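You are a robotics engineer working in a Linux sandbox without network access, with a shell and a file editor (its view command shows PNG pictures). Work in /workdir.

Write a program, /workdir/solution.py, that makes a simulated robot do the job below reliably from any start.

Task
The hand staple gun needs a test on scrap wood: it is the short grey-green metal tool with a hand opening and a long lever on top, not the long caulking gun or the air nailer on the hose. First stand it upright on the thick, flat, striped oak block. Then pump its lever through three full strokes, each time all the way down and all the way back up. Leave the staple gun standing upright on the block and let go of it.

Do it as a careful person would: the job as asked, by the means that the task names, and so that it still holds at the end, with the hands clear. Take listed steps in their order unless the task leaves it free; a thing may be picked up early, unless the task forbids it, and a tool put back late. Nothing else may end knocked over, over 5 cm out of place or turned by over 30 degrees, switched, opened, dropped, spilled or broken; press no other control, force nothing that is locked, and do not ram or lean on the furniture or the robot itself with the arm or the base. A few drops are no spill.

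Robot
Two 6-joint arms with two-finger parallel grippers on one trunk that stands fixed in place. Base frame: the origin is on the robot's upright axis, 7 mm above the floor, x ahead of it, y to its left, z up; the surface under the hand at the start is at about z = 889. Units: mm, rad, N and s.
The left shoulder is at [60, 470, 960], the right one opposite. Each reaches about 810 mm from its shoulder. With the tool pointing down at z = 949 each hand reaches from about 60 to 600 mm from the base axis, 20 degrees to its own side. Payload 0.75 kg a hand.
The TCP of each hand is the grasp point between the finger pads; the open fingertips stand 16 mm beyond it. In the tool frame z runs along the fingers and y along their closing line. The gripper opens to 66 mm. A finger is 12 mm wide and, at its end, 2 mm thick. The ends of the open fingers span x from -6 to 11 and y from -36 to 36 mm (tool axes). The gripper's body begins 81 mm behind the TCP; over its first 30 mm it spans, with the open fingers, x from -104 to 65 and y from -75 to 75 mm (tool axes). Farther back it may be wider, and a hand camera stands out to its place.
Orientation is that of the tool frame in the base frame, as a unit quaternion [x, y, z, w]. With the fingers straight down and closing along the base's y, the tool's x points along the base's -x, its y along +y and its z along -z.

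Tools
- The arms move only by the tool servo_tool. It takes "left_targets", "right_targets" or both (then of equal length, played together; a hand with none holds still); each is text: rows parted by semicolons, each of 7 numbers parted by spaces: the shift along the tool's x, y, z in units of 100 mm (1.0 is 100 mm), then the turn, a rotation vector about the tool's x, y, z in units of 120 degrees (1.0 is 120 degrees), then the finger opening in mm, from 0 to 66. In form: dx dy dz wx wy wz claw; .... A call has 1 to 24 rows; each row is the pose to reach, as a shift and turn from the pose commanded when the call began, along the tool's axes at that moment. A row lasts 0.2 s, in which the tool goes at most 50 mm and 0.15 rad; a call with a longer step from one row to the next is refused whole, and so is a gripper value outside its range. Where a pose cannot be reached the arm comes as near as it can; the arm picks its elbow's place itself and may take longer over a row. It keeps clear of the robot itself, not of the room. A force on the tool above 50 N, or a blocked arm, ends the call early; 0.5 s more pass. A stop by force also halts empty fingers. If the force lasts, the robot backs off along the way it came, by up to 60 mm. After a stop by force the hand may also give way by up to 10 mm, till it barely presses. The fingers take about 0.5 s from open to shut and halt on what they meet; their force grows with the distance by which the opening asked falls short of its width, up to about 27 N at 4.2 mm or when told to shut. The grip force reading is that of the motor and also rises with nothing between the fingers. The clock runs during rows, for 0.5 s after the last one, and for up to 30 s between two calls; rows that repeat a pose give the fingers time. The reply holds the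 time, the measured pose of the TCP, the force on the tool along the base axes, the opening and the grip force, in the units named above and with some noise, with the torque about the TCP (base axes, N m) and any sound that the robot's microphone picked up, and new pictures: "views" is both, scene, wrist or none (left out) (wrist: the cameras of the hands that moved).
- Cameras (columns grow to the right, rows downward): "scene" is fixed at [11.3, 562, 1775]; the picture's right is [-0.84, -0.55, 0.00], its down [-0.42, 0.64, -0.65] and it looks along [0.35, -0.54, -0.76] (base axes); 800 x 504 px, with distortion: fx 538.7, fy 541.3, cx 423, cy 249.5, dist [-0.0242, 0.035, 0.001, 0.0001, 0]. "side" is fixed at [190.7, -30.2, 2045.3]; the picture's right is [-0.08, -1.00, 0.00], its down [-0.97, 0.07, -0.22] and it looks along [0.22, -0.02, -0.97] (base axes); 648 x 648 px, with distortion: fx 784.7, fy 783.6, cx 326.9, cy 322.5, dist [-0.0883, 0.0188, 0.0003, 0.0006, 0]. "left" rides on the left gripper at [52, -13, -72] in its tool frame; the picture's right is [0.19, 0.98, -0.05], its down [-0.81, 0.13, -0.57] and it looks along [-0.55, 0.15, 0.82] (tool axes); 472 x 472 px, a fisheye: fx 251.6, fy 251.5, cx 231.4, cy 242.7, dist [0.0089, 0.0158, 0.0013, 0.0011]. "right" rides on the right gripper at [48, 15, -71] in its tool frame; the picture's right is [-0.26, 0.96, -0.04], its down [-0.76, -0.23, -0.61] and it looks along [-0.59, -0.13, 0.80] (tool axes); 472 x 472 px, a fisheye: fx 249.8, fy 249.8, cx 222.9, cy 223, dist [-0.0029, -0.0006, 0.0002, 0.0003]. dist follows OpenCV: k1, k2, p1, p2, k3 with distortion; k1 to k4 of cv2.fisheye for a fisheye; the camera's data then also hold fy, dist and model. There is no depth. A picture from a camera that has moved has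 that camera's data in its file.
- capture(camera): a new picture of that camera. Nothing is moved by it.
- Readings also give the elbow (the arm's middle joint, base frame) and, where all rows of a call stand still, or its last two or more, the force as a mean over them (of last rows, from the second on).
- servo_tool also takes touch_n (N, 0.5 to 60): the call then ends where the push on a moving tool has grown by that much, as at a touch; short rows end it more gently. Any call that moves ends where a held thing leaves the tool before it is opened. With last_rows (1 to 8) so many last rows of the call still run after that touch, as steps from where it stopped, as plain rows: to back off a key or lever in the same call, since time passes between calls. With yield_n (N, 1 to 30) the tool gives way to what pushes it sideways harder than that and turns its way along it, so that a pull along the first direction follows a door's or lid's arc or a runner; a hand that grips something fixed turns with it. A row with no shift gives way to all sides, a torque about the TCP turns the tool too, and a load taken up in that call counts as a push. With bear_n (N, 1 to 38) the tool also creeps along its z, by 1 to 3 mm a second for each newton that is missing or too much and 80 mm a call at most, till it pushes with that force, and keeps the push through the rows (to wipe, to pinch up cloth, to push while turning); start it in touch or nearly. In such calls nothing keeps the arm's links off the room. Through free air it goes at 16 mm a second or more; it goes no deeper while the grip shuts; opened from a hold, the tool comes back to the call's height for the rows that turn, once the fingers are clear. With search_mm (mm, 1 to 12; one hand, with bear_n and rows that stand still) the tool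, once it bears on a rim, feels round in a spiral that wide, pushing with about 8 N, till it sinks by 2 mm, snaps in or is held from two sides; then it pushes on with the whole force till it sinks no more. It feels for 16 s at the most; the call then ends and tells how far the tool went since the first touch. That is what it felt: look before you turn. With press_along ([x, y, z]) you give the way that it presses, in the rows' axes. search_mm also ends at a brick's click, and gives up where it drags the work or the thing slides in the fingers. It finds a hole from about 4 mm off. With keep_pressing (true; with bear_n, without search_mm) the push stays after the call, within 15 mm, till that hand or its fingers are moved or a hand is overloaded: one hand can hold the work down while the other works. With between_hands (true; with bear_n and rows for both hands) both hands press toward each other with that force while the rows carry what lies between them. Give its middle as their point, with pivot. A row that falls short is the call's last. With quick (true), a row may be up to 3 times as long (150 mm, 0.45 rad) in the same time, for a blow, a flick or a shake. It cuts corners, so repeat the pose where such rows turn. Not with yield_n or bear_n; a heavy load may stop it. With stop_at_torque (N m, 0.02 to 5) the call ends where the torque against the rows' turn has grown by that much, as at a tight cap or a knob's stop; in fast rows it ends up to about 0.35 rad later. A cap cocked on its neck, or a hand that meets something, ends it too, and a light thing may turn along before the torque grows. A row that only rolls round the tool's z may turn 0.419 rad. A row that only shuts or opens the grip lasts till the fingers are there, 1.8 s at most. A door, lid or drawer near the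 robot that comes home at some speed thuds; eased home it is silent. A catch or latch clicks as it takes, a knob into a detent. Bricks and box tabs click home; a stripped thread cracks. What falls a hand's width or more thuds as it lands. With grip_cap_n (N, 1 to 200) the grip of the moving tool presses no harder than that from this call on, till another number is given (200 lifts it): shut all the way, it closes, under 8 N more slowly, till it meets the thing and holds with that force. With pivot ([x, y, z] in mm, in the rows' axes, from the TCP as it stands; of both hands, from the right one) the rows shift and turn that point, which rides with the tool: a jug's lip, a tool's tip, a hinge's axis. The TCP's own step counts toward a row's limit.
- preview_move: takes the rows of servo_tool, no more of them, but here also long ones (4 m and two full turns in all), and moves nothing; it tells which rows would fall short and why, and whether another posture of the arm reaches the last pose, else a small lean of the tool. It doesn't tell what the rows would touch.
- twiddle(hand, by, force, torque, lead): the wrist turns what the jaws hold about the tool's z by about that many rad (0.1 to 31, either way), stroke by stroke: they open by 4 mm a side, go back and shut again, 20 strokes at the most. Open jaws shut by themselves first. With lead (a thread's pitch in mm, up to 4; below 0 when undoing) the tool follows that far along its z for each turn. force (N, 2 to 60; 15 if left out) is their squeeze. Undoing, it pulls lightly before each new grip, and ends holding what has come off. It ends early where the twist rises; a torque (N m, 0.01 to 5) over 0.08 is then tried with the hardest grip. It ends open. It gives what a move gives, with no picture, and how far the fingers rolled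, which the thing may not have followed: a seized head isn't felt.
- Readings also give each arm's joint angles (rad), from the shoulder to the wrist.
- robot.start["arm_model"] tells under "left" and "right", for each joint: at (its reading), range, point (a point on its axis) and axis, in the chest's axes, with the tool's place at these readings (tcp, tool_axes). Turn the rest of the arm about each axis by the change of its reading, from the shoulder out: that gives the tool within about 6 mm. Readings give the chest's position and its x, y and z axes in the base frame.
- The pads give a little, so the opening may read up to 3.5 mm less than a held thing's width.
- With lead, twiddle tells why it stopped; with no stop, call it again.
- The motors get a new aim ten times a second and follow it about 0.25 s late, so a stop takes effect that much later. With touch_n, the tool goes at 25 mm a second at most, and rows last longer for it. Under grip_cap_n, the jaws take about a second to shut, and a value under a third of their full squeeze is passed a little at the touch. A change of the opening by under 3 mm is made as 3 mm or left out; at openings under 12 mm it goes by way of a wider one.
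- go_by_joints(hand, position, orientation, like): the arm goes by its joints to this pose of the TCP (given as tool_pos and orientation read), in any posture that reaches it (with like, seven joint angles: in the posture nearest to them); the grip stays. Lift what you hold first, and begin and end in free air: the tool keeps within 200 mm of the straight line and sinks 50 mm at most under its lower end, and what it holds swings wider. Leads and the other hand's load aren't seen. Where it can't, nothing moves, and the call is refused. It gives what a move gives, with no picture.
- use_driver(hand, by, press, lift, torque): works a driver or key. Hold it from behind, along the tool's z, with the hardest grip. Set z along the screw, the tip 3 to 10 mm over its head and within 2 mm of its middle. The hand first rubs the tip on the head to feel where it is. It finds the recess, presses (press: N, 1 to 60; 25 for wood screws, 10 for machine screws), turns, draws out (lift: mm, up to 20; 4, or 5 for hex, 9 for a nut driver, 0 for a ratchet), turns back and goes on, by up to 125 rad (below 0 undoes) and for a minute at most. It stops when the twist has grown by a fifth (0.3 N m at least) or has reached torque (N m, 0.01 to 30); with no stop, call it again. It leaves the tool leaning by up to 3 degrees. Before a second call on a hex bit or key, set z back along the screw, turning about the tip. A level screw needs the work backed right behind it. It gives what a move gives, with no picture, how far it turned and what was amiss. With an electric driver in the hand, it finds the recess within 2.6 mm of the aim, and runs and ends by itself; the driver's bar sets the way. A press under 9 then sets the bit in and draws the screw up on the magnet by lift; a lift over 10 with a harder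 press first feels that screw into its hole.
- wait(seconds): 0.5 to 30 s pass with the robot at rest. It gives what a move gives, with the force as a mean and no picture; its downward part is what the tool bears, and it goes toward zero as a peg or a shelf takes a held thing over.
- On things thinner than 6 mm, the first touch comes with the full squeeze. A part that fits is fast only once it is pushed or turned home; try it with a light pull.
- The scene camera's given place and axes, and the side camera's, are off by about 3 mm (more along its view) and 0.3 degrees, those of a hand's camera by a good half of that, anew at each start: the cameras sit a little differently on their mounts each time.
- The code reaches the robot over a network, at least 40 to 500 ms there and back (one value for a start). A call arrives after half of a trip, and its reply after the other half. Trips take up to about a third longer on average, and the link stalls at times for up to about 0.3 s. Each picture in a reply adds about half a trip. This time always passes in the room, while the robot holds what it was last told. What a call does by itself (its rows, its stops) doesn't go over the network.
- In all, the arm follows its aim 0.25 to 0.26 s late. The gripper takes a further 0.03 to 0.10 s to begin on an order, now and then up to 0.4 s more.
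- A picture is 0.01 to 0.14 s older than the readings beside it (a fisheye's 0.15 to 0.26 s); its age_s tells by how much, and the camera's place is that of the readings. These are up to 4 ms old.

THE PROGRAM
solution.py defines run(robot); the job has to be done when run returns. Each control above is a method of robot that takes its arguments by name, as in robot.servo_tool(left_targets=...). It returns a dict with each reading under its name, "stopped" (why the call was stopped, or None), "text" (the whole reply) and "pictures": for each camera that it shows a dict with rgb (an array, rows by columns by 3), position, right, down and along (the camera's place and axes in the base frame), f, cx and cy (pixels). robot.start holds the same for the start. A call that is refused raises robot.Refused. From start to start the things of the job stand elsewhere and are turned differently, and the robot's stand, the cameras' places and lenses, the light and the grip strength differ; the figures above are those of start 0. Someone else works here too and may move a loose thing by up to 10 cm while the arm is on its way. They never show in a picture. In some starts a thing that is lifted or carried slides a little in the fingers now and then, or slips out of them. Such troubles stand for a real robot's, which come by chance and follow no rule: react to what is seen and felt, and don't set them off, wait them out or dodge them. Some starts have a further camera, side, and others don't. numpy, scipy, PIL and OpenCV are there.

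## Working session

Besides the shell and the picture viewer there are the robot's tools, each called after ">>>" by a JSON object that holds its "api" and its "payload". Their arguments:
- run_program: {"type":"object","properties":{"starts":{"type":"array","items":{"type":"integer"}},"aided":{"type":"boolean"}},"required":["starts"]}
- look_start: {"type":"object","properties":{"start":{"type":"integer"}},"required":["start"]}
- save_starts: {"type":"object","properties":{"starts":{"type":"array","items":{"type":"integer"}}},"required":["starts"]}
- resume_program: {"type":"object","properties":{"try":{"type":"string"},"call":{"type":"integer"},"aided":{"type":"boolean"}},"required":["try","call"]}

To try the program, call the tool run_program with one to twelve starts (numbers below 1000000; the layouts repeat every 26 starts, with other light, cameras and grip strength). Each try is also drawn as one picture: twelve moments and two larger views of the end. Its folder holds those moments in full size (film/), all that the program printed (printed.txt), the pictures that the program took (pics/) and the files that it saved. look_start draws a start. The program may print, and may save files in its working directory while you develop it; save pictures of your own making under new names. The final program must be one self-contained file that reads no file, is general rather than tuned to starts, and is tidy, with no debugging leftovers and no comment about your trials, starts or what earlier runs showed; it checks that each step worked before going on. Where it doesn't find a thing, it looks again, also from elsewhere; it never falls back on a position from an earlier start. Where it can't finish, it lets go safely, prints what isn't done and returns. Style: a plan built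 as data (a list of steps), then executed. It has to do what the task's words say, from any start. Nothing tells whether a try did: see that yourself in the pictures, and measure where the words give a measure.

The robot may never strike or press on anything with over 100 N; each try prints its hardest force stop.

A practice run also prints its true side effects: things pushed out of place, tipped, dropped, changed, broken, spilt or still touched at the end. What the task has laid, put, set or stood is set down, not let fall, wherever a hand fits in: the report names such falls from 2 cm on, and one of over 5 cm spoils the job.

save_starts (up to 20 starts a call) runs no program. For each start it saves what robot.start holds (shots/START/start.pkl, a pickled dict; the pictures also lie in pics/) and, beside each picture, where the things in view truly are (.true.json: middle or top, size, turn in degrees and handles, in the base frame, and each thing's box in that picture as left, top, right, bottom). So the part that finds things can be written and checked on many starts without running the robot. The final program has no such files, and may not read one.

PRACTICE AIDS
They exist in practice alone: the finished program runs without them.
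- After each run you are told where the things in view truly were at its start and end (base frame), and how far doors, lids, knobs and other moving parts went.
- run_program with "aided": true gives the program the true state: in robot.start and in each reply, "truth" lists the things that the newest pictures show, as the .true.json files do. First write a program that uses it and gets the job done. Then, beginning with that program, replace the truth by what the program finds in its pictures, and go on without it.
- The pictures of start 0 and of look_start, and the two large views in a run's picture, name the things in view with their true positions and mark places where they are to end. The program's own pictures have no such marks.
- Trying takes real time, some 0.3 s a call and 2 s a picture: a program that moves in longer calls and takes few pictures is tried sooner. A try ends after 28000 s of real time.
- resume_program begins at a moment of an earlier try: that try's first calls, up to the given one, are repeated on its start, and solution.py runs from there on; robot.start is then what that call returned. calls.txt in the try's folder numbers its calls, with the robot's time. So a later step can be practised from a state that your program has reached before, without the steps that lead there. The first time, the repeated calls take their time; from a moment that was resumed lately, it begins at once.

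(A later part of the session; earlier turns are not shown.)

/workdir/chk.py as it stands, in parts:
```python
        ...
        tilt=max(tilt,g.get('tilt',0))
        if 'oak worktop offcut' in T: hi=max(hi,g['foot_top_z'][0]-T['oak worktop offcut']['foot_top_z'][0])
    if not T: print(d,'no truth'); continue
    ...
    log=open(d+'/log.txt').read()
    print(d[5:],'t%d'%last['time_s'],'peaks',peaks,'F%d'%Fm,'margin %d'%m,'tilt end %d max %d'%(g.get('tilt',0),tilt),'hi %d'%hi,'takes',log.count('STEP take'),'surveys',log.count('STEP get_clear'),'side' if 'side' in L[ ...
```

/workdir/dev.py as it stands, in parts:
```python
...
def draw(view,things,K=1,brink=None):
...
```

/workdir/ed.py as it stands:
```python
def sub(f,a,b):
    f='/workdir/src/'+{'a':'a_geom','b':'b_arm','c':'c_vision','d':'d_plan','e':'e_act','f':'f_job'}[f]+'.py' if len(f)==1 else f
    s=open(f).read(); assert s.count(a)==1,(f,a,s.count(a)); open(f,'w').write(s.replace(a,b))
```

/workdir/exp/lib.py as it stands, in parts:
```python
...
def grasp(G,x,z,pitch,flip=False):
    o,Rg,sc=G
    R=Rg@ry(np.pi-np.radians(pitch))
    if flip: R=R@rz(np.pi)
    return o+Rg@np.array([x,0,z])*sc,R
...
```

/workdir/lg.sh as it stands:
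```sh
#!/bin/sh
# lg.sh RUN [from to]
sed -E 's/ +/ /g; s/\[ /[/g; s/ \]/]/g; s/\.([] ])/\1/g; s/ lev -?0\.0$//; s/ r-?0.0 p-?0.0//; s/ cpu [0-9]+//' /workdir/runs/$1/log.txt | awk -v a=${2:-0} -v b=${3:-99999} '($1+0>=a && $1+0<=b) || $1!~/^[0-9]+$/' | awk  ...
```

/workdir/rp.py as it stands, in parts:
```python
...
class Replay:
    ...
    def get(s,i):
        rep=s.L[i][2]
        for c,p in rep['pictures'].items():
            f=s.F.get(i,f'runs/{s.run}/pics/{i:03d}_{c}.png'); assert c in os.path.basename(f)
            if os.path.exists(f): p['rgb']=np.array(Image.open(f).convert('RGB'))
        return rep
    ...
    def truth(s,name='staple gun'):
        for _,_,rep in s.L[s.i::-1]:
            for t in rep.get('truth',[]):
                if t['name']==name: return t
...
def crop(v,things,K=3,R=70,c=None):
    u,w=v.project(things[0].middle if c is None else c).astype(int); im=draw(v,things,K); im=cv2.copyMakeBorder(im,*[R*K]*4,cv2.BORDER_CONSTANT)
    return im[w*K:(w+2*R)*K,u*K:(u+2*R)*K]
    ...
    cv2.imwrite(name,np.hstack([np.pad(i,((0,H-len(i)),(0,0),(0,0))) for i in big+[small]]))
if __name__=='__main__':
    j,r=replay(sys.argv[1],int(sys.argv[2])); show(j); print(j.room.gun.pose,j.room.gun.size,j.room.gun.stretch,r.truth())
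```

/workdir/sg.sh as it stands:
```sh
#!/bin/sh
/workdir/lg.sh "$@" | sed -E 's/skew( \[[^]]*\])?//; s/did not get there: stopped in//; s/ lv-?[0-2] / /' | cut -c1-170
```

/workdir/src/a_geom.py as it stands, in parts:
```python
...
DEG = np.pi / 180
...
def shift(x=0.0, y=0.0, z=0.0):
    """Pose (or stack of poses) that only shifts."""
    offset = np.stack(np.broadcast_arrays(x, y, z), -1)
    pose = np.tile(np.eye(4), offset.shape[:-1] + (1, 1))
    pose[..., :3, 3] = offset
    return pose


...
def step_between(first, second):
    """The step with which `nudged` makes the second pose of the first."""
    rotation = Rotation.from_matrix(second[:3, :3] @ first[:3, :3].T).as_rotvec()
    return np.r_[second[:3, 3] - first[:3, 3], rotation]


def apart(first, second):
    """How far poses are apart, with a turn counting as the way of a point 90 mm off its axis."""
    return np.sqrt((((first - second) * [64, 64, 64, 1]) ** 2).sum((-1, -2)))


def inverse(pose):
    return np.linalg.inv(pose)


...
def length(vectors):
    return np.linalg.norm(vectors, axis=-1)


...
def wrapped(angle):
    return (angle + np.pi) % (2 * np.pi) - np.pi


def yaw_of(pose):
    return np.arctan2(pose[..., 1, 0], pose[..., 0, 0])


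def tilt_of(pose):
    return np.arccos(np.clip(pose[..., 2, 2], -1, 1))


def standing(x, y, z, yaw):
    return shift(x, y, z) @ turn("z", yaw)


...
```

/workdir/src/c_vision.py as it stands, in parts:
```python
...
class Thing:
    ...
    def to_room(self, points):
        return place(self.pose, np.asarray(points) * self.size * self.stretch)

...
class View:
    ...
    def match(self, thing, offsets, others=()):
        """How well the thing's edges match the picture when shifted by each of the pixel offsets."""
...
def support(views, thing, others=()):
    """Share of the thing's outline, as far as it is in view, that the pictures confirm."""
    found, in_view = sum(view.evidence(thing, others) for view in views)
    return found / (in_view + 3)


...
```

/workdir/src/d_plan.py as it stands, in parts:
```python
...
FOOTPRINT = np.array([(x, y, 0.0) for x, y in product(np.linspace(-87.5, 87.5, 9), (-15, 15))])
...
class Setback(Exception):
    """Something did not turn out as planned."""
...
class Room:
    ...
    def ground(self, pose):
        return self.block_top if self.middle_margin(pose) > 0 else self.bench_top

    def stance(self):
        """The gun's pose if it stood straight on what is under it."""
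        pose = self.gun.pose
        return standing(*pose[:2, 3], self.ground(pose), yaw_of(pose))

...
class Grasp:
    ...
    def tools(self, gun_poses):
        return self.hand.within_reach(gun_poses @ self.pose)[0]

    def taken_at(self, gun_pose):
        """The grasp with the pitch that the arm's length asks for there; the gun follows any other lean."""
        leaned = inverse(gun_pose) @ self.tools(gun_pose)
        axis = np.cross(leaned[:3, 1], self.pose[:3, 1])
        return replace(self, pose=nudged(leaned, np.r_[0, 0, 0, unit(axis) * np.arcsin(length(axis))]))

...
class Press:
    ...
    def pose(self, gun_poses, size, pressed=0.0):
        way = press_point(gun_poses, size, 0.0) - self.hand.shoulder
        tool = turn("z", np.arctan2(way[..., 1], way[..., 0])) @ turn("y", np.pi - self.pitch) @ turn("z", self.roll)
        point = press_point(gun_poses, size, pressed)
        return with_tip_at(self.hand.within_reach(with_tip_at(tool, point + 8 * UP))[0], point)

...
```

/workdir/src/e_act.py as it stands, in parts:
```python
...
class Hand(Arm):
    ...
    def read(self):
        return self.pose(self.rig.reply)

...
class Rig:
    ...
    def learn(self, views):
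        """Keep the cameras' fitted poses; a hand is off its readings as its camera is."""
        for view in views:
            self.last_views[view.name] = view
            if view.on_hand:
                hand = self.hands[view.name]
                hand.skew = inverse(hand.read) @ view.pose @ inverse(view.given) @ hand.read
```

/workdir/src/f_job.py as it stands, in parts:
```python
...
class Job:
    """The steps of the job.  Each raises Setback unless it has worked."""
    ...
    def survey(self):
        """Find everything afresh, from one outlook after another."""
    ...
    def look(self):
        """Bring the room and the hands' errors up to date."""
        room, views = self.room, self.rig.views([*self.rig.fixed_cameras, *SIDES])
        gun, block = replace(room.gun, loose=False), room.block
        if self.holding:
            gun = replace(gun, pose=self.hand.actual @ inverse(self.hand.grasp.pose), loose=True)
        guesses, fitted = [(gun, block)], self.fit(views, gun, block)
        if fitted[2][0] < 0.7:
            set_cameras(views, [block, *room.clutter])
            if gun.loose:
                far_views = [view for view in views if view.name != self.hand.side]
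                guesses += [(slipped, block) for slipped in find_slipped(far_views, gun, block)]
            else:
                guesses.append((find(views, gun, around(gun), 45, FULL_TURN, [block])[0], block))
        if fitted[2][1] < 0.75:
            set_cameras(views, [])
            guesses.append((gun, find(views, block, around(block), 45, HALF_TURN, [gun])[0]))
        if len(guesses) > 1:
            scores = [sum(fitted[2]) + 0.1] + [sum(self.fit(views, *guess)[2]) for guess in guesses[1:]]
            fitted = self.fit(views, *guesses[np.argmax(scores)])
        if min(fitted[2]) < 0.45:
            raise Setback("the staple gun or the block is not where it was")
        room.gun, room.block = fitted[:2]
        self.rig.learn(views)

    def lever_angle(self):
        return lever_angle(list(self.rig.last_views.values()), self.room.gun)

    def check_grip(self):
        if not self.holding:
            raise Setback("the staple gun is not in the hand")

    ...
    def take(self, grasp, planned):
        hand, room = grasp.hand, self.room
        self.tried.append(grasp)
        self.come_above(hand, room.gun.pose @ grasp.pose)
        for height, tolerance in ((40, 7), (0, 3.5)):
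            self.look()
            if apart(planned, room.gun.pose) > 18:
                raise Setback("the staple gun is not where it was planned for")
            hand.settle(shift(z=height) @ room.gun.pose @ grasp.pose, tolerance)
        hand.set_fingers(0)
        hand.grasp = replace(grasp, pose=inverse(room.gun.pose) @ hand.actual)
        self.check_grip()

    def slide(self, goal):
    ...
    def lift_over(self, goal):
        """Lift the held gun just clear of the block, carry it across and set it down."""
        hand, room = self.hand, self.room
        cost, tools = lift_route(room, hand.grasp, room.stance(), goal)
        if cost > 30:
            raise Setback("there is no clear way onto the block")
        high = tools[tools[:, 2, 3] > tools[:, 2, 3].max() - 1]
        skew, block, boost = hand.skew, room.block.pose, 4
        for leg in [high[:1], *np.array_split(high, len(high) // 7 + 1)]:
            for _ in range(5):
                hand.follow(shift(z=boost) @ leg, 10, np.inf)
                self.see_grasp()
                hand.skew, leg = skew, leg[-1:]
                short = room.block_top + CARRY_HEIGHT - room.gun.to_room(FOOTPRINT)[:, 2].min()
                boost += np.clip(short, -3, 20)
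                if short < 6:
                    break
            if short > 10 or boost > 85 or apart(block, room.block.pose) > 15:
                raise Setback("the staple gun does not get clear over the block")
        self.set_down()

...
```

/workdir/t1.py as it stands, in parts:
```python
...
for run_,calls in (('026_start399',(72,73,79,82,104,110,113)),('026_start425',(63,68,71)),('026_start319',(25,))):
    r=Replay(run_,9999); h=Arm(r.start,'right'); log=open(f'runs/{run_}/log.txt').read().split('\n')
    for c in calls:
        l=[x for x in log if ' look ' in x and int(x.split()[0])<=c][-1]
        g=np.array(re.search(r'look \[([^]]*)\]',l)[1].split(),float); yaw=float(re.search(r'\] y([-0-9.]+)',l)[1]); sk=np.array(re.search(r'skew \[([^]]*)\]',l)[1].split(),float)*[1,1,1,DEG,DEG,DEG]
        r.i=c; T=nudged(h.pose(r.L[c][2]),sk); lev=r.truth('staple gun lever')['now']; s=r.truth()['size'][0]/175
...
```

```bash
cd /workdir && cat > e1.py <<'EOF'
from ed import *
sub('d','''    def taken_at(self, gun_pose):
        """The grasp with the pitch that the arm's length asks for there; the gun follows any other lean."""
        leaned = inverse(gun_pose) @ self.tools(gun_pose)
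''','''    def taken_at(self, gun_pose, tool=None):
        """The grasp that results if the tool leans: its pitch stays, and the gun follows any other lean."""
        leaned = inverse(gun_pose) @ (self.tools(gun_pose) if tool is None else tool)
''')
sub('f','''        hand.grasp = replace(grasp, pose=inverse(room.gun.pose) @ hand.actual)
        self.check_grip()
''','''        hand.grasp = grasp.taken_at(room.gun.pose, hand.actual)
        self.check_grip()
''')
sub('f','''        room.gun, room.block = fitted[:2]
        self.rig.learn(views)
''','''        room.gun, room.block = fitted[:2]
        self.rig.learn(views)
        if apart(block.pose, room.block.pose) > 15:
            raise Setback("the block has been moved")
''')
sub('f','''        skew, block, boost = hand.skew, room.block.pose, 4
''','''        skew, boost = hand.skew, 6
''')
sub('f',''' or boost > 85 or apart(block, room.block.pose) > 15:''',''' or boost > 85:''')
EOF
python e1.py; ./sg.sh 027_start360 | grep -A16 "STEP lift_over" | cut -c1-120; cat > t_take.py <<'EOF'
# re-fit the first in-hand look after every leaned take
from rp import *
import re
def state(run_,c):
    log=open(f'runs/{run_}/log.txt').read().split('\n'); first=int([x for x in log if ' look ' in x][0].split()[0])
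    r=Replay(run_,first)
    if 'NO SIDE' in log[0]: r.start['pictures'].pop('side')
    j=Job(r); j.survey(); r.upto=9999
    return j,r,log
def at(j,r,c):
    while r.L[c][0]!='wait': c-=1
    r.i=c-1; j.rig.reply=r.L[c][2]
if __name__=='__main__':
  for run_ in sys.argv[1:]:
    j,r,log=state(run_,0)
    for n,l in enumerate(log):
        if 'STEP take' not in l: continue
        looks=[x for x in log[n:] if re.match(r'\d+ +look ',x)][:3]; pre,post=int(looks[1].split()[0]),int(looks[2].split()[0])
        g=np.array(re.search(r'look \[([^]]*)\]',looks[1])[1].split(),float); yaw=float(re.search(r'\] y([-0-9.]+)',looks[1])[1])
        for h in j.hands: h.grasp=None
        j.hand=h=j.hands['LR'.index(l.split()[3])]; j.room.gun=replace(j.room.gun,pose=standing(*g[:2],j.room.ground(shift(*g)),yaw*DEG))
        at(j,r,pre); j.look(); at(j,r,post)
        rel=inverse(j.room.gun.pose)@h.actual; lean=np.arccos(abs(rel[1,1]))/DEG
        if lean<8: continue
        h.grasp=Grasp(h,np.diag([1,np.sign(rel[1,1]),1,1.]),0,0).taken_at(j.room.gun.pose,h.actual)
        try: j.look()
        except Setback as e: print(e)
        g=j.room.gun; t=r.truth(); V=list(j.rig.last_views.values())
        print(run_,post,'lean %d'%lean,g.to_room([0,0,57.5])-t['centre'],'%.1f'%(wrapped(yaw_of(g.pose)-t['yaw']*DEG)/DEG),'tilt %.1f'%(tilt_of(g.pose)/DEG),t.get('tilt',0),np.array([support([v],g,[j.room.block]) for v in V]))
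EOF
python t_take.py 025_start373 024_start295 024_start269 027_start360 024_start282 027_start503 2>&1 | head -30
```

```text
112 STEP lift_over [524.8 -162.5 905.6 145.9]
113 mv r z1048.3 e-1,0,-3 d190 L24 F-28,-4,-17 g24 | T [483 -26 985] y-169.0 t1
117 look [487.7 -28.7 922.2] y-168.9 r0.1 p0.8 err [3.8 -2.7 -2.2] 0.1 sup sc0.88/57 le0.82/50 ri0.87/55 blk 0.93  
118 mv r z1044.5 e0,4,-8 d191 L25 F10,0,-2 g24 | T [494 -59 981] y179.0 t1
122 look [497.6 -62.9 917.9] y177.7 r-1.2 p2.1 err [2.3 -3.1 -2.6] -1.3 sup sc0.81/38 le0.77/42 ri0.80/57 blk 0.93  | T 
123 mv r z1055.5 e-1,3,-4 d187 L35 F-18,-3,-16 g24 | T [494 -60 992] y178.0 t1
127 look [498.8 -61.5 929.5] y177.3 r-1.8 p2.5 err [2.1 -3.3 -2] -0.7 sup sc0.79/39 le0.82/42 ri0.82/55 blk 0.93  
128 mv r z1050.8 e1,6,-6 d187 L22 F7,1,-3 g24 | T [506 -107 988] y163.0 t1
132 look [513.3 -109.7 925.7] y160.8 r-3.1 p4.5 err [0.7 -3.2 -1] -2.2 sup sc0.48/31 le0.70/31 ri0.77/65 blk 0.92  | T [
133 mv r z1057.3 e0,4,-3 d176 L20 F-26,-5,-15 g24 | T [521 -158 994] y146.0 t1
137 look [529.7 -156.1 923.7] y143.5 r-3.9 p7.8 err [-1.3 4.5 -10.4] -2.5 sup sc0.77/35 le0.31/21 ri0.72/80 blk 0.92  | 
138 mv r z1069.1 e0,4,-3 d166 L20 F-19,-3,-13 g24 | T [522 -159 1006] y146.0 t1
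142 look [529.4 -162.5 943.5] y145.7 r-2.3 p3.1 err [3.3 -3.7 -2] -0.3 sup sc0.83/46 le0.67/16 ri0.80/53 blk 0.92  | T [
142 STEP set_down
142 STEP lower [514 -157.9 1034.4 -33.3]
143 mv r z1059.5 e0,2,0 d170 L15 F3,1,0 g24 | T [520 -156 996] y146.0 t1
144 mv r z1045.6 e2,3,-4 d176 L19 F6,1,0 g24 | T [520 -154 982] y146.0 t1
Traceback (most recent call last):
  File "/workdir/t_take.py", line 15, in <module>
    j,r,log=state(run_,0)
            ~~~~~^^^^^^^^
  File "/workdir/t_take.py", line 7, in state
    if 'NO SIDE' in log[0]: r.start['pictures'].pop('side')
                            ~~~~~~~~~~~~~~~~~~~~~~~^^^^^^^^
KeyError: 'side'
```

```bash
cd /workdir && sed -i "s/pop('side')/pop('side',0)/" t_take.py; python t_take.py 025_start373 024_start295 024_start269 027_start360 024_start282 027_start503 2>&1 | awk '!/lean [89] /' | head -30
```

```text
/workdir/t_take.py:23: RuntimeWarning: invalid value encountered in arccos
  rel=inverse(j.room.gun.pose)@h.actual; lean=np.arccos(abs(rel[1,1]))/DEG
025_start373 77 lean 27 [-1.89  7.66  1.03] 4.3 tilt 8.8 9 [0.4  0.8  0.84]
Traceback (most recent call last):
  File "/workdir/t_take.py", line 29, in <module>
    print(run_,post,'lean %d'%lean,g.to_room([0,0,57.5])-t['centre'],'%.1f'%(wrapped(yaw_of(g.pose)-t['yaw']*DEG)/DEG),'tilt %.1f'%(tilt_of(g.pose)/DEG),t.get('tilt',0),np.array([support([v],g,[j.room.block]) for v in V]))
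                    ~~~~~~~~~^~~~~
ValueError: cannot convert float NaN to integer
```

```bash
cd /workdir && cat > t_hand.py <<'EOF'
# replay all looks of recorded runs (no motion logic); report in-hand errors relative to the run's offset
from t_take import *
def one(run_):
    j,r,log=state(run_,0); E=[]; hold=False; off=[]
    for l in log:
        w=l.split()
        if 'STEP get_clear' in l and int(w[0])>0 or 'STEP reach_lever' in l: break
        if 'STEP take' in l: j.hand=h=j.hands['LR'.index(w[3])]
        if 'STEP slide' in l: hold=True
        if 'STEP let_go' in l: hold=False; h.grasp=None; j.room.gun=replace(j.room.gun,pose=j.room.stance())
        if re.match(r'\d+ +look ',l) and j.hand:
            at(j,r,int(w[0]))
            if hold and not h.grasp:
                rel=inverse(j.room.gun.pose)@h.actual; h.grasp=Grasp(h,np.diag([1,np.sign(rel[1,1]),1,1.]),0,0).taken_at(j.room.gun.pose,h.actual)
            try: (j.see_grasp if hold else j.look)()
            except Setback as e: print(run_,w[0],e)
            g=j.room.gun; t=r.truth(); e=g.to_room([0,0,57.5])-t['centre']
            if not hold: off.append(e); continue
            V=list(j.rig.last_views.values())
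            E.append([int(w[0]),*e,g.to_room(FOOTPRINT)[:,2].min()-t['foot_top_z'][0],wrapped(yaw_of(g.pose)-t['yaw']*DEG)/DEG,tilt_of(g.pose)/DEG-t.get('tilt',0),support(V,g,[j.room.block])])
    E=np.array(E); o=np.median(off,0); E[:,1:4]-=o; E[:,4]-=o[2]
    return run_,E
if __name__=='__main__':
    from multiprocessing import Pool
    R=[d[5:] for p in sys.argv[1:] for d in sorted(glob.glob('runs/'+p))]; A=[]
    for run_,E in Pool(2).imap(one,R):
        A.append(E)
        for e in E[(length(E[:,1:4])>5)|(abs(E[:,5])>3.5)|(abs(E[:,6])>5)]: print(run_,e.round(1))
    A=np.vstack(A); print(len(A),'rms',np.sqrt((A[:,1:]**2).mean(0)))
EOF
time python t_hand.py '027*' '025*' '024_start2[69]*'
```

```text
027_start345 [141.   -0.7  -4.7  -6.6 -15.5  -1.6   5.7   0.8]
027_start345 [146.   -0.7  -4.7  -6.6 -15.4  -1.6   5.6   0.8]
027_start360 [29.  11.2  5.   2.4  1.   4.3  5.9  0.5]
027_start360 [152.    2.2  -0.7   1.9 -11.1  -1.7   9.4   0.7]
027_start360 [163.   -2.2   1.7  -4.9 -12.9  -1.1   3.4   0.7]
027_start360 [171.   -3.6   5.6 -12.  -18.3  -1.4   3.3   0.7]
025_start271 [30.   3.5 -3.4 -2.5 -5.1  2.2  1.3  0.8]
025_start373 [77.  -4.6  3.3  4.1  2.5  4.4 -0.1  0.7]
024_start264 [89.   0.5 -5.8 -6.3 -8.7 -0.7  1.5  0.8]
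024_start264 [ 94.    5.2 -13.2 -14.4 -18.6  -1.8   2.8   0.8]
024_start264 [103.    2.4 -10.1  -9.5 -17.4  -2.8   2.5   0.8]
024_start264 [110.    3.   -9.6  -8.6 -16.9  -2.2   3.8   0.8]
024_start264 [114.    3.2 -10.1  -9.3 -17.3  -2.2   3.6   0.8]
024_start264 [122.   -0.1  -8.2  -7.  -13.9  -1.5   3.8   0.7]
024_start264 [129.    0.4  -7.9  -8.8 -13.7  -1.3   4.1   0.7]
192 rms [1.63 2.3  2.55 4.24 1.02 1.55 0.81]
real	6m39.565s
user	12m7.025s
sys	0m15.203s
```

```bash
cd /workdir && cat > t1.py <<'EOF'
import t_hand
from t_hand import *
_sg=Job.see_grasp
WANT={'027_start360':(132,137,152),'024_start264':(94,),'027_start345':(141,)}
def sg(j):
    _sg(j); r=j.rig.robot
    if r.i in WANT[r.run]:
        th=[j.room.gun,j.room.block,*j.room.clutter]; ims=[]
        for n,v in j.rig.last_views.items():
            if n!='side': ims.append(cv2.resize(draw(v,th,2) if n==j.hand.side else crop(v,th,4,60),(400,400),interpolation=cv2.INTER_AREA))
        cv2.imwrite(f'v/h_{r.run}_{r.i}.png',np.hstack(ims))
    print(r.run,r.i,*[(step_between(v.given,v.pose)/[1,1,1,DEG,DEG,DEG]).round(1) for v in j.rig.last_views.values() if v.on_hand],j.hand.grasp.pose[:3,3].round(1))
Job.see_grasp=sg
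from multiprocessing import Pool
Pool(2).map(one,list(WANT))
cv2.imwrite('v/a.png',np.vstack([cv2.imread(f'v/h_{a}.png') for a in ('027_start360_137','024_start264_94','027_start345_141')]))
EOF
python t1.py | sort -k1,1 -k2,2n | awk '($1~/264/&&$2>70&&$2<112)||($1~/345/&&$2>115)||($1~/360/&&$2>105)'
```

```text
024_start264 73 [-3.5  1.7  3.3 -0.3 -0.4 -0. ] [-1.  -0.   8.9 -0.1 -0.5  1.4] [  5.1  -0.  116.3]
024_start264 78 [-3.5  1.7  3.4 -0.4 -0.4  0. ] [ 1.4  4.4  9.4 -2.7 -0.3  1.6] [  4.2  -0.2 115.5]
024_start264 84 [-3.6  1.7  3.7 -0.3 -0.3 -0. ] [ 2.7 -0.8  7.2 -2.3 -0.5  2.8] [  6.8   0.1 116. ]
024_start264 89 [-3.8  1.8  3.7 -0.1 -0.4 -0.2] [ 4.4 -3.   0.7 -1.1 -0.3  2.4] [  2.    0.5 119.3]
024_start264 94 [-3.8  1.7  3.6 -0.1 -0.5 -0.1] [ 0.7 -4.7 -0.9 -1.1 -1.1  2.8] [ -7.6   1.2 123.9]
024_start264 103 [-3.7  1.7  3.6 -0.2 -0.4 -0.1] [-2.4 -3.5 -0.9 -1.2 -1.4  2.6] [ -6.3  -0.1 119.3]
024_start264 110 [-3.6  1.7  3.7 -0.2 -0.4 -0.1] [-2.5 -4.  -0.9 -1.2 -1.5  2.6] [ -5.5  -0.  118.3]
027_start345 117 [ 1.8  1.1 -0.8  1.4 -1.   1.8] [ -2.4   5.8 -11.8  -2.8  -1.2   0.4] [ 15.1  -1.5 122.6]
027_start345 123 [ 1.9  1.1 -0.8  1.3 -1.   1.9] [ -1.9   2.4 -10.2  -2.   -0.8   0.4] [ 15.7  -1.7 124. ]
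027_start345 133 [ 2.   1.1 -0.9  1.3 -1.   1.8] [ -2.3   2.3 -10.2  -2.1  -0.7   0.6] [ 12.9   0.6 124.8]
027_start345 141 [ 2.   1.1 -0.9  1.3 -1.   1.8] [ -3.1   2.3 -10.4  -2.2  -0.8   0.9] [  6.    0.3 129.1]
027_start345 146 [ 2.1  1.2 -1.   1.3 -1.   1.8] [ -3.2   2.4 -10.4  -2.2  -0.8   0.9] [  6.    0.2 128.9]
027_start345 155 [ 2.1  1.2 -1.   1.3 -1.   1.8] [ -5.    4.  -10.   -2.8  -0.6   1.1] [ 13.2  -1.1 123.9]
027_start360 112 [-0.1  5.3 -1.9 -0.6 -1.5 -2.7] [-2.3  1.7  7.  -1.7 -2.1  2.7] [  7.4   3.  128. ]
027_start360 117 [-0.3  5.3 -1.8 -0.8 -1.4 -2.6] [-1.   0.   8.7 -1.5 -2.   1.9] [  8.2   2.8 127.8]
027_start360 122 [-0.5  5.3 -1.8 -0.7 -1.4 -2.6] [ 2.6 -3.7 11.3 -0.8 -0.8  2.4] [  2.9   3.5 130.6]
027_start360 127 [-0.7  5.1 -1.8 -0.7 -1.5 -2.6] [ 3.6 -5.9 13.9 -0.5 -0.5  2.4] [  1.3   4.1 133.9]
027_start360 132 [-0.8  5.  -1.8 -0.7 -1.5 -2.6] [ 1.  -6.4 13.3 -0.6 -0.6  2.9] [  1.5   3.8 132. ]
027_start360 137 [-0.6  4.9 -1.9 -0.7 -1.4 -2.4] [-0.7 -3.2  8.6 -1.1 -1.   2.6] [  3.8   4.1 128. ]
027_start360 142 [-0.5  4.7 -1.9 -0.8 -1.4 -2.4] [-0.7 -4.2  9.4 -1.  -1.1  2.4] [  3.5   4.3 128.7]
027_start360 152 [-0.5  4.5 -1.9 -0.8 -1.4 -2.4] [-1.8 -3.1  7.8 -1.2 -1.2  2.9] [  0.6   1.5 126. ]
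027_start360 159 [-0.5  4.3 -2.  -0.7 -1.4 -2.4] [-1.7 -1.5  8.3 -1.4 -1.1  2.7] [  1.6   3.7 129.9]
027_start360 163 [-0.6  4.1 -2.  -0.7 -1.5 -2.5] [-1.5 -1.2  8.1 -1.4 -1.1  2.7] [ -1.5   3.8 131.5]
027_start360 171 [-0.7  3.9 -2.  -0.7 -1.4 -2.4] [ 0.4 -0.6  6.  -1.4 -1.   2.9] [ -4.9   5.2 136.1]
```

View /workdir/v/a.png

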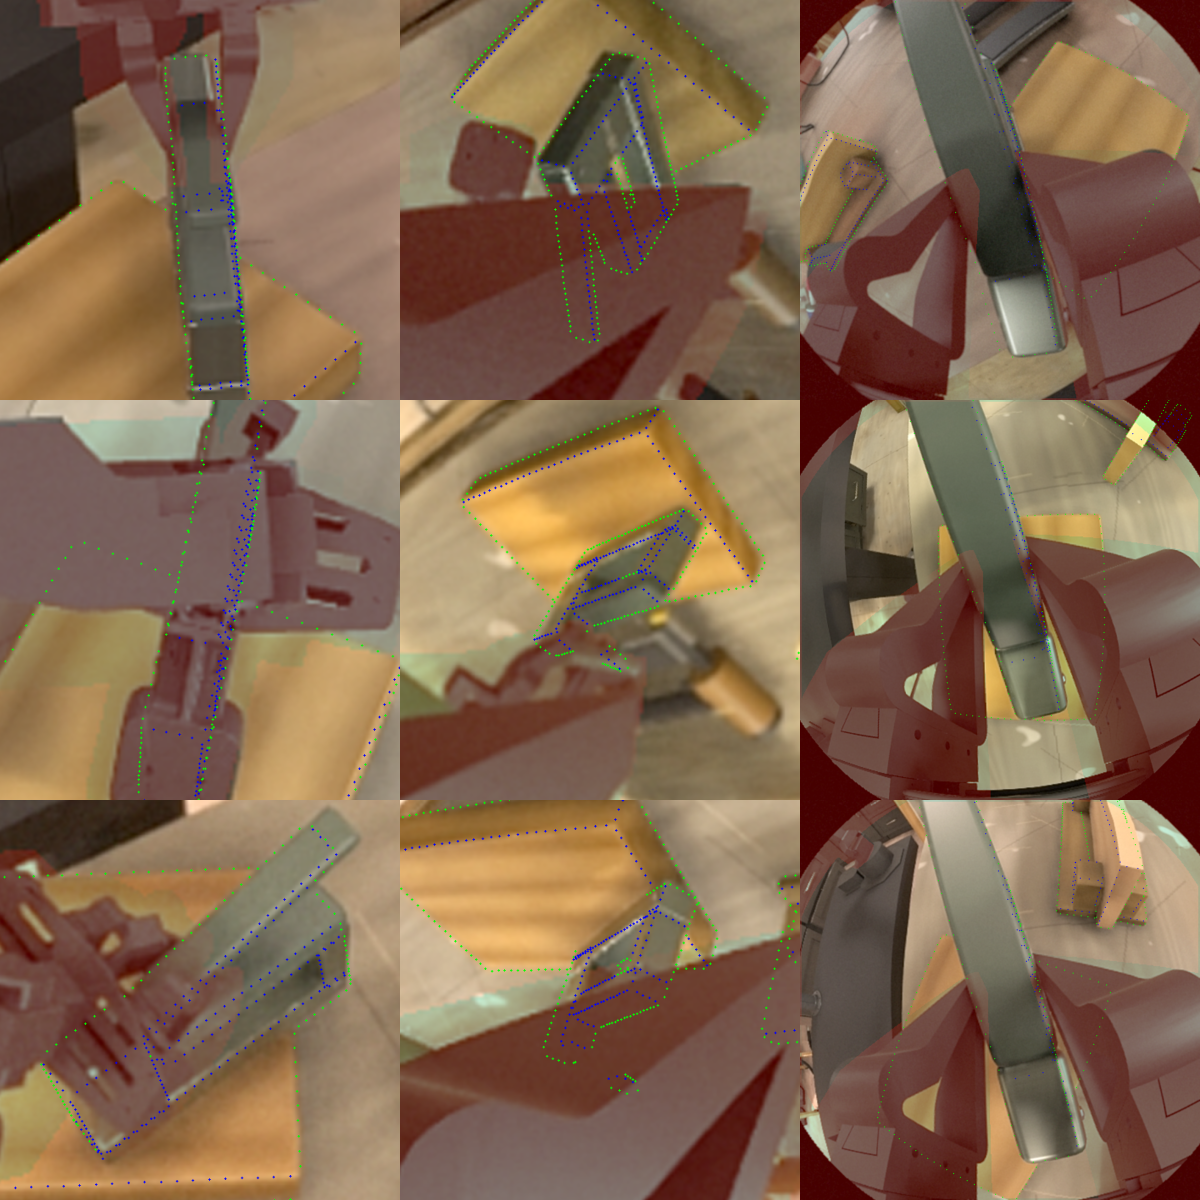

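```bash
cd /workdir && wc -l src/*.py && cat build.sh && cat exp/hooks.py
```

```text
  188 src/a_geom.py
  135 src/b_arm.py
  418 src/c_vision.py
  391 src/d_plan.py
  186 src/e_act.py
  374 src/f_job.py
 1692 total
#!/bin/sh
# ./build.sh -> dev build with hooks ; ./build.sh final -> clean
cd /workdir; if [ "$1" = final ]; then cat src/*.py > solution.py; else cat src/*.py exp/hooks.py $1 > solution.py; fi; python -c "import ast;ast.parse(open('solution.py').read())"


# ---- development hooks
import pickle as _pk, time as _time, traceback as _tb
np.set_printoptions(suppress=True,precision=1,linewidth=250)
HIDE=True; _run=run; _T={}; _N=[0]; _LOG=[]; _OUT=[None]
def _log(*a):
    print(_N[0],*a,file=_OUT[0],flush=True)
def _gname(g): return '%s%s x%d p%d%s'%(g.hand.side[0].upper(),'',g.pose[0,3],round(np.arcsin(g.pose[0,2])/DEG),'f' if g.pose[1,1]<0 else '')
def _tr():
    g=_T.get('staple gun'); l=_T.get('staple gun lever',{})
    return '' if not g else '| T %s y%.1f t%s lev %s'%(np.array(g['centre']),g['yaw'],g.get('tilt',0),l.get('now'))
class _Rec:
    def __init__(s,r): s.r=r; s.start=r.start; s.Refused=r.Refused; s.note('start',{},r.start)
    def note(s,n,k,rep):
        for t in rep.get('truth',[]): _T[t['name']]=t
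        _LOG.append((n,k,{**rep,'pictures':{c:{a:b for a,b in p.items() if a!='rgb'} for c,p in rep.get('pictures',{}).items()}}))
    def __getattr__(s,n):
        def f(**k):
            rep=getattr(s.r,n)(**k); _N[0]+=1; s.note(n,k,rep); return rep
        return f
def _wrap(cls,name,before=None,after=None):
    old=getattr(cls,name)
    def new(self,*a,**k):
        if before: before(self,*a,**k)
        try: r=old(self,*a,**k)
        except Setback as e:
            if not hasattr(e,'seen'): e.seen=1; _log('!! SETBACK in',name,str(e)[:130])
            raise
        finally:
            if after: after(self,*a,**k)
        return r
    new.__name__=name; setattr(cls,name,new)
_D=[1,1,1,DEG,DEG,DEG]
_G=[None]
def _bfollow(h,goals,*a,**k): _G[0]=np.array(goals).reshape(-1,4,4)[-1]
def _adrive(h,*a,**k):
    F=np.array(h.rig.reply[h.side+'_wrist_force']); o=unit((h.read[:3,3]-h.shoulder)*[1,1,0]); R=np.array([o,np.cross(UP,o),UP])
    _log('    mv',h.side[0],'z%.1f'%h.actual[2,3],'' if _G[0] is None else 'e%d,%d,%d'%tuple((R@(h.actual[:3,3]-_G[0][:3,3])).round()),'d%d'%h.leverage(h.read),'L%d'%(h.command[2,3]-h.read[2,3]),'F%d,%d,%d'%tuple(R@F),'g%.0f'%h.gap,_tr()); _G[0]=None
def _alook(j,*a,**k):
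    r=j.room
    if r is None: return
    V=list(j.rig.last_views.values()); g=r.gun; o=''
    if 'staple gun' in _T:
        t=_T['staple gun']; o='err %s %.1f'%(g.to_room([0,0,57.5])-t['centre'],wrapped(yaw_of(g.pose)-t['yaw']*DEG)/DEG)
    _log('  look',g.pose[:3,3],'y%.1f r%.1f p%.1f'%(yaw_of(g.pose)/DEG,g.pose[2,1]/DEG,-g.pose[2,0]/DEG),o,'sup',' '.join('%s%.2f/%d'%(v.name[:2],support([v],g,[r.block]),v.evidence(g,[r.block])[1]) for v in V),'blk %.2f lv%d'%(support(V,r.block,[g]),round(j.lever_angle()/DEG)),'skew',step_between(j.hand.read,j.hand.actual)/_D if j.hand else '',_tr())
_wrap(Hand,'drive',after=_adrive); _wrap(Hand,'follow',before=_bfollow); _wrap(Hand,'push',before=_bfollow)
_wrap(Job,'plan')
for _n in ('look','survey'): _wrap(Job,_n,after=_alook)
for _n in ('take','slide','lift_over','reach_lever','press_down','let_up','finish','let_go','lower','get_clear','set_down','bear_down','stand_up','search'):
    if hasattr(Job,_n): _wrap(Job,_n,before=lambda j,*a,_n=_n,**k:_log('STEP',_n,*[_gname(x) if isinstance(x,Grasp) else np.r_[x[:3,3],yaw_of(x)/DEG] if isinstance(x,np.ndarray) and x.shape==(4,4) else '' for x in a],'cpu %.0f'%_time.process_time()))
def run(robot):
    _OUT[0]=_OUT[0] or open('log.txt','w')
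    if 'left' not in robot.start['pictures']:
        for c in ('scene','side','left','right'):
            try: robot.start['pictures'].update(robot.capture(camera=c)['pictures'])
            except robot.Refused: pass
    if HIDE and int(robot.start['pictures']['scene']['f']*10)%2: robot.start['pictures'].pop('side',None); _log('NO SIDE')
    try: _run(_Rec(robot))
    except Exception: _log(_tb.format_exc()); raise
    finally:
        print(' / '.join(l.strip().replace('!! SETBACK in ','').replace('did not get there: ','')
.replace('drive the ','').replace(' arm stopped in row','').replace(' hand): the force on the tool passed its limit at','').replace('the staple gun','gun')[:48] for l in open('log.txt') if '!!' in l)[:400])
        if type(robot).__name__!='Replay': _pk.dump(_LOG,open('rec.pkl','wb'))
```

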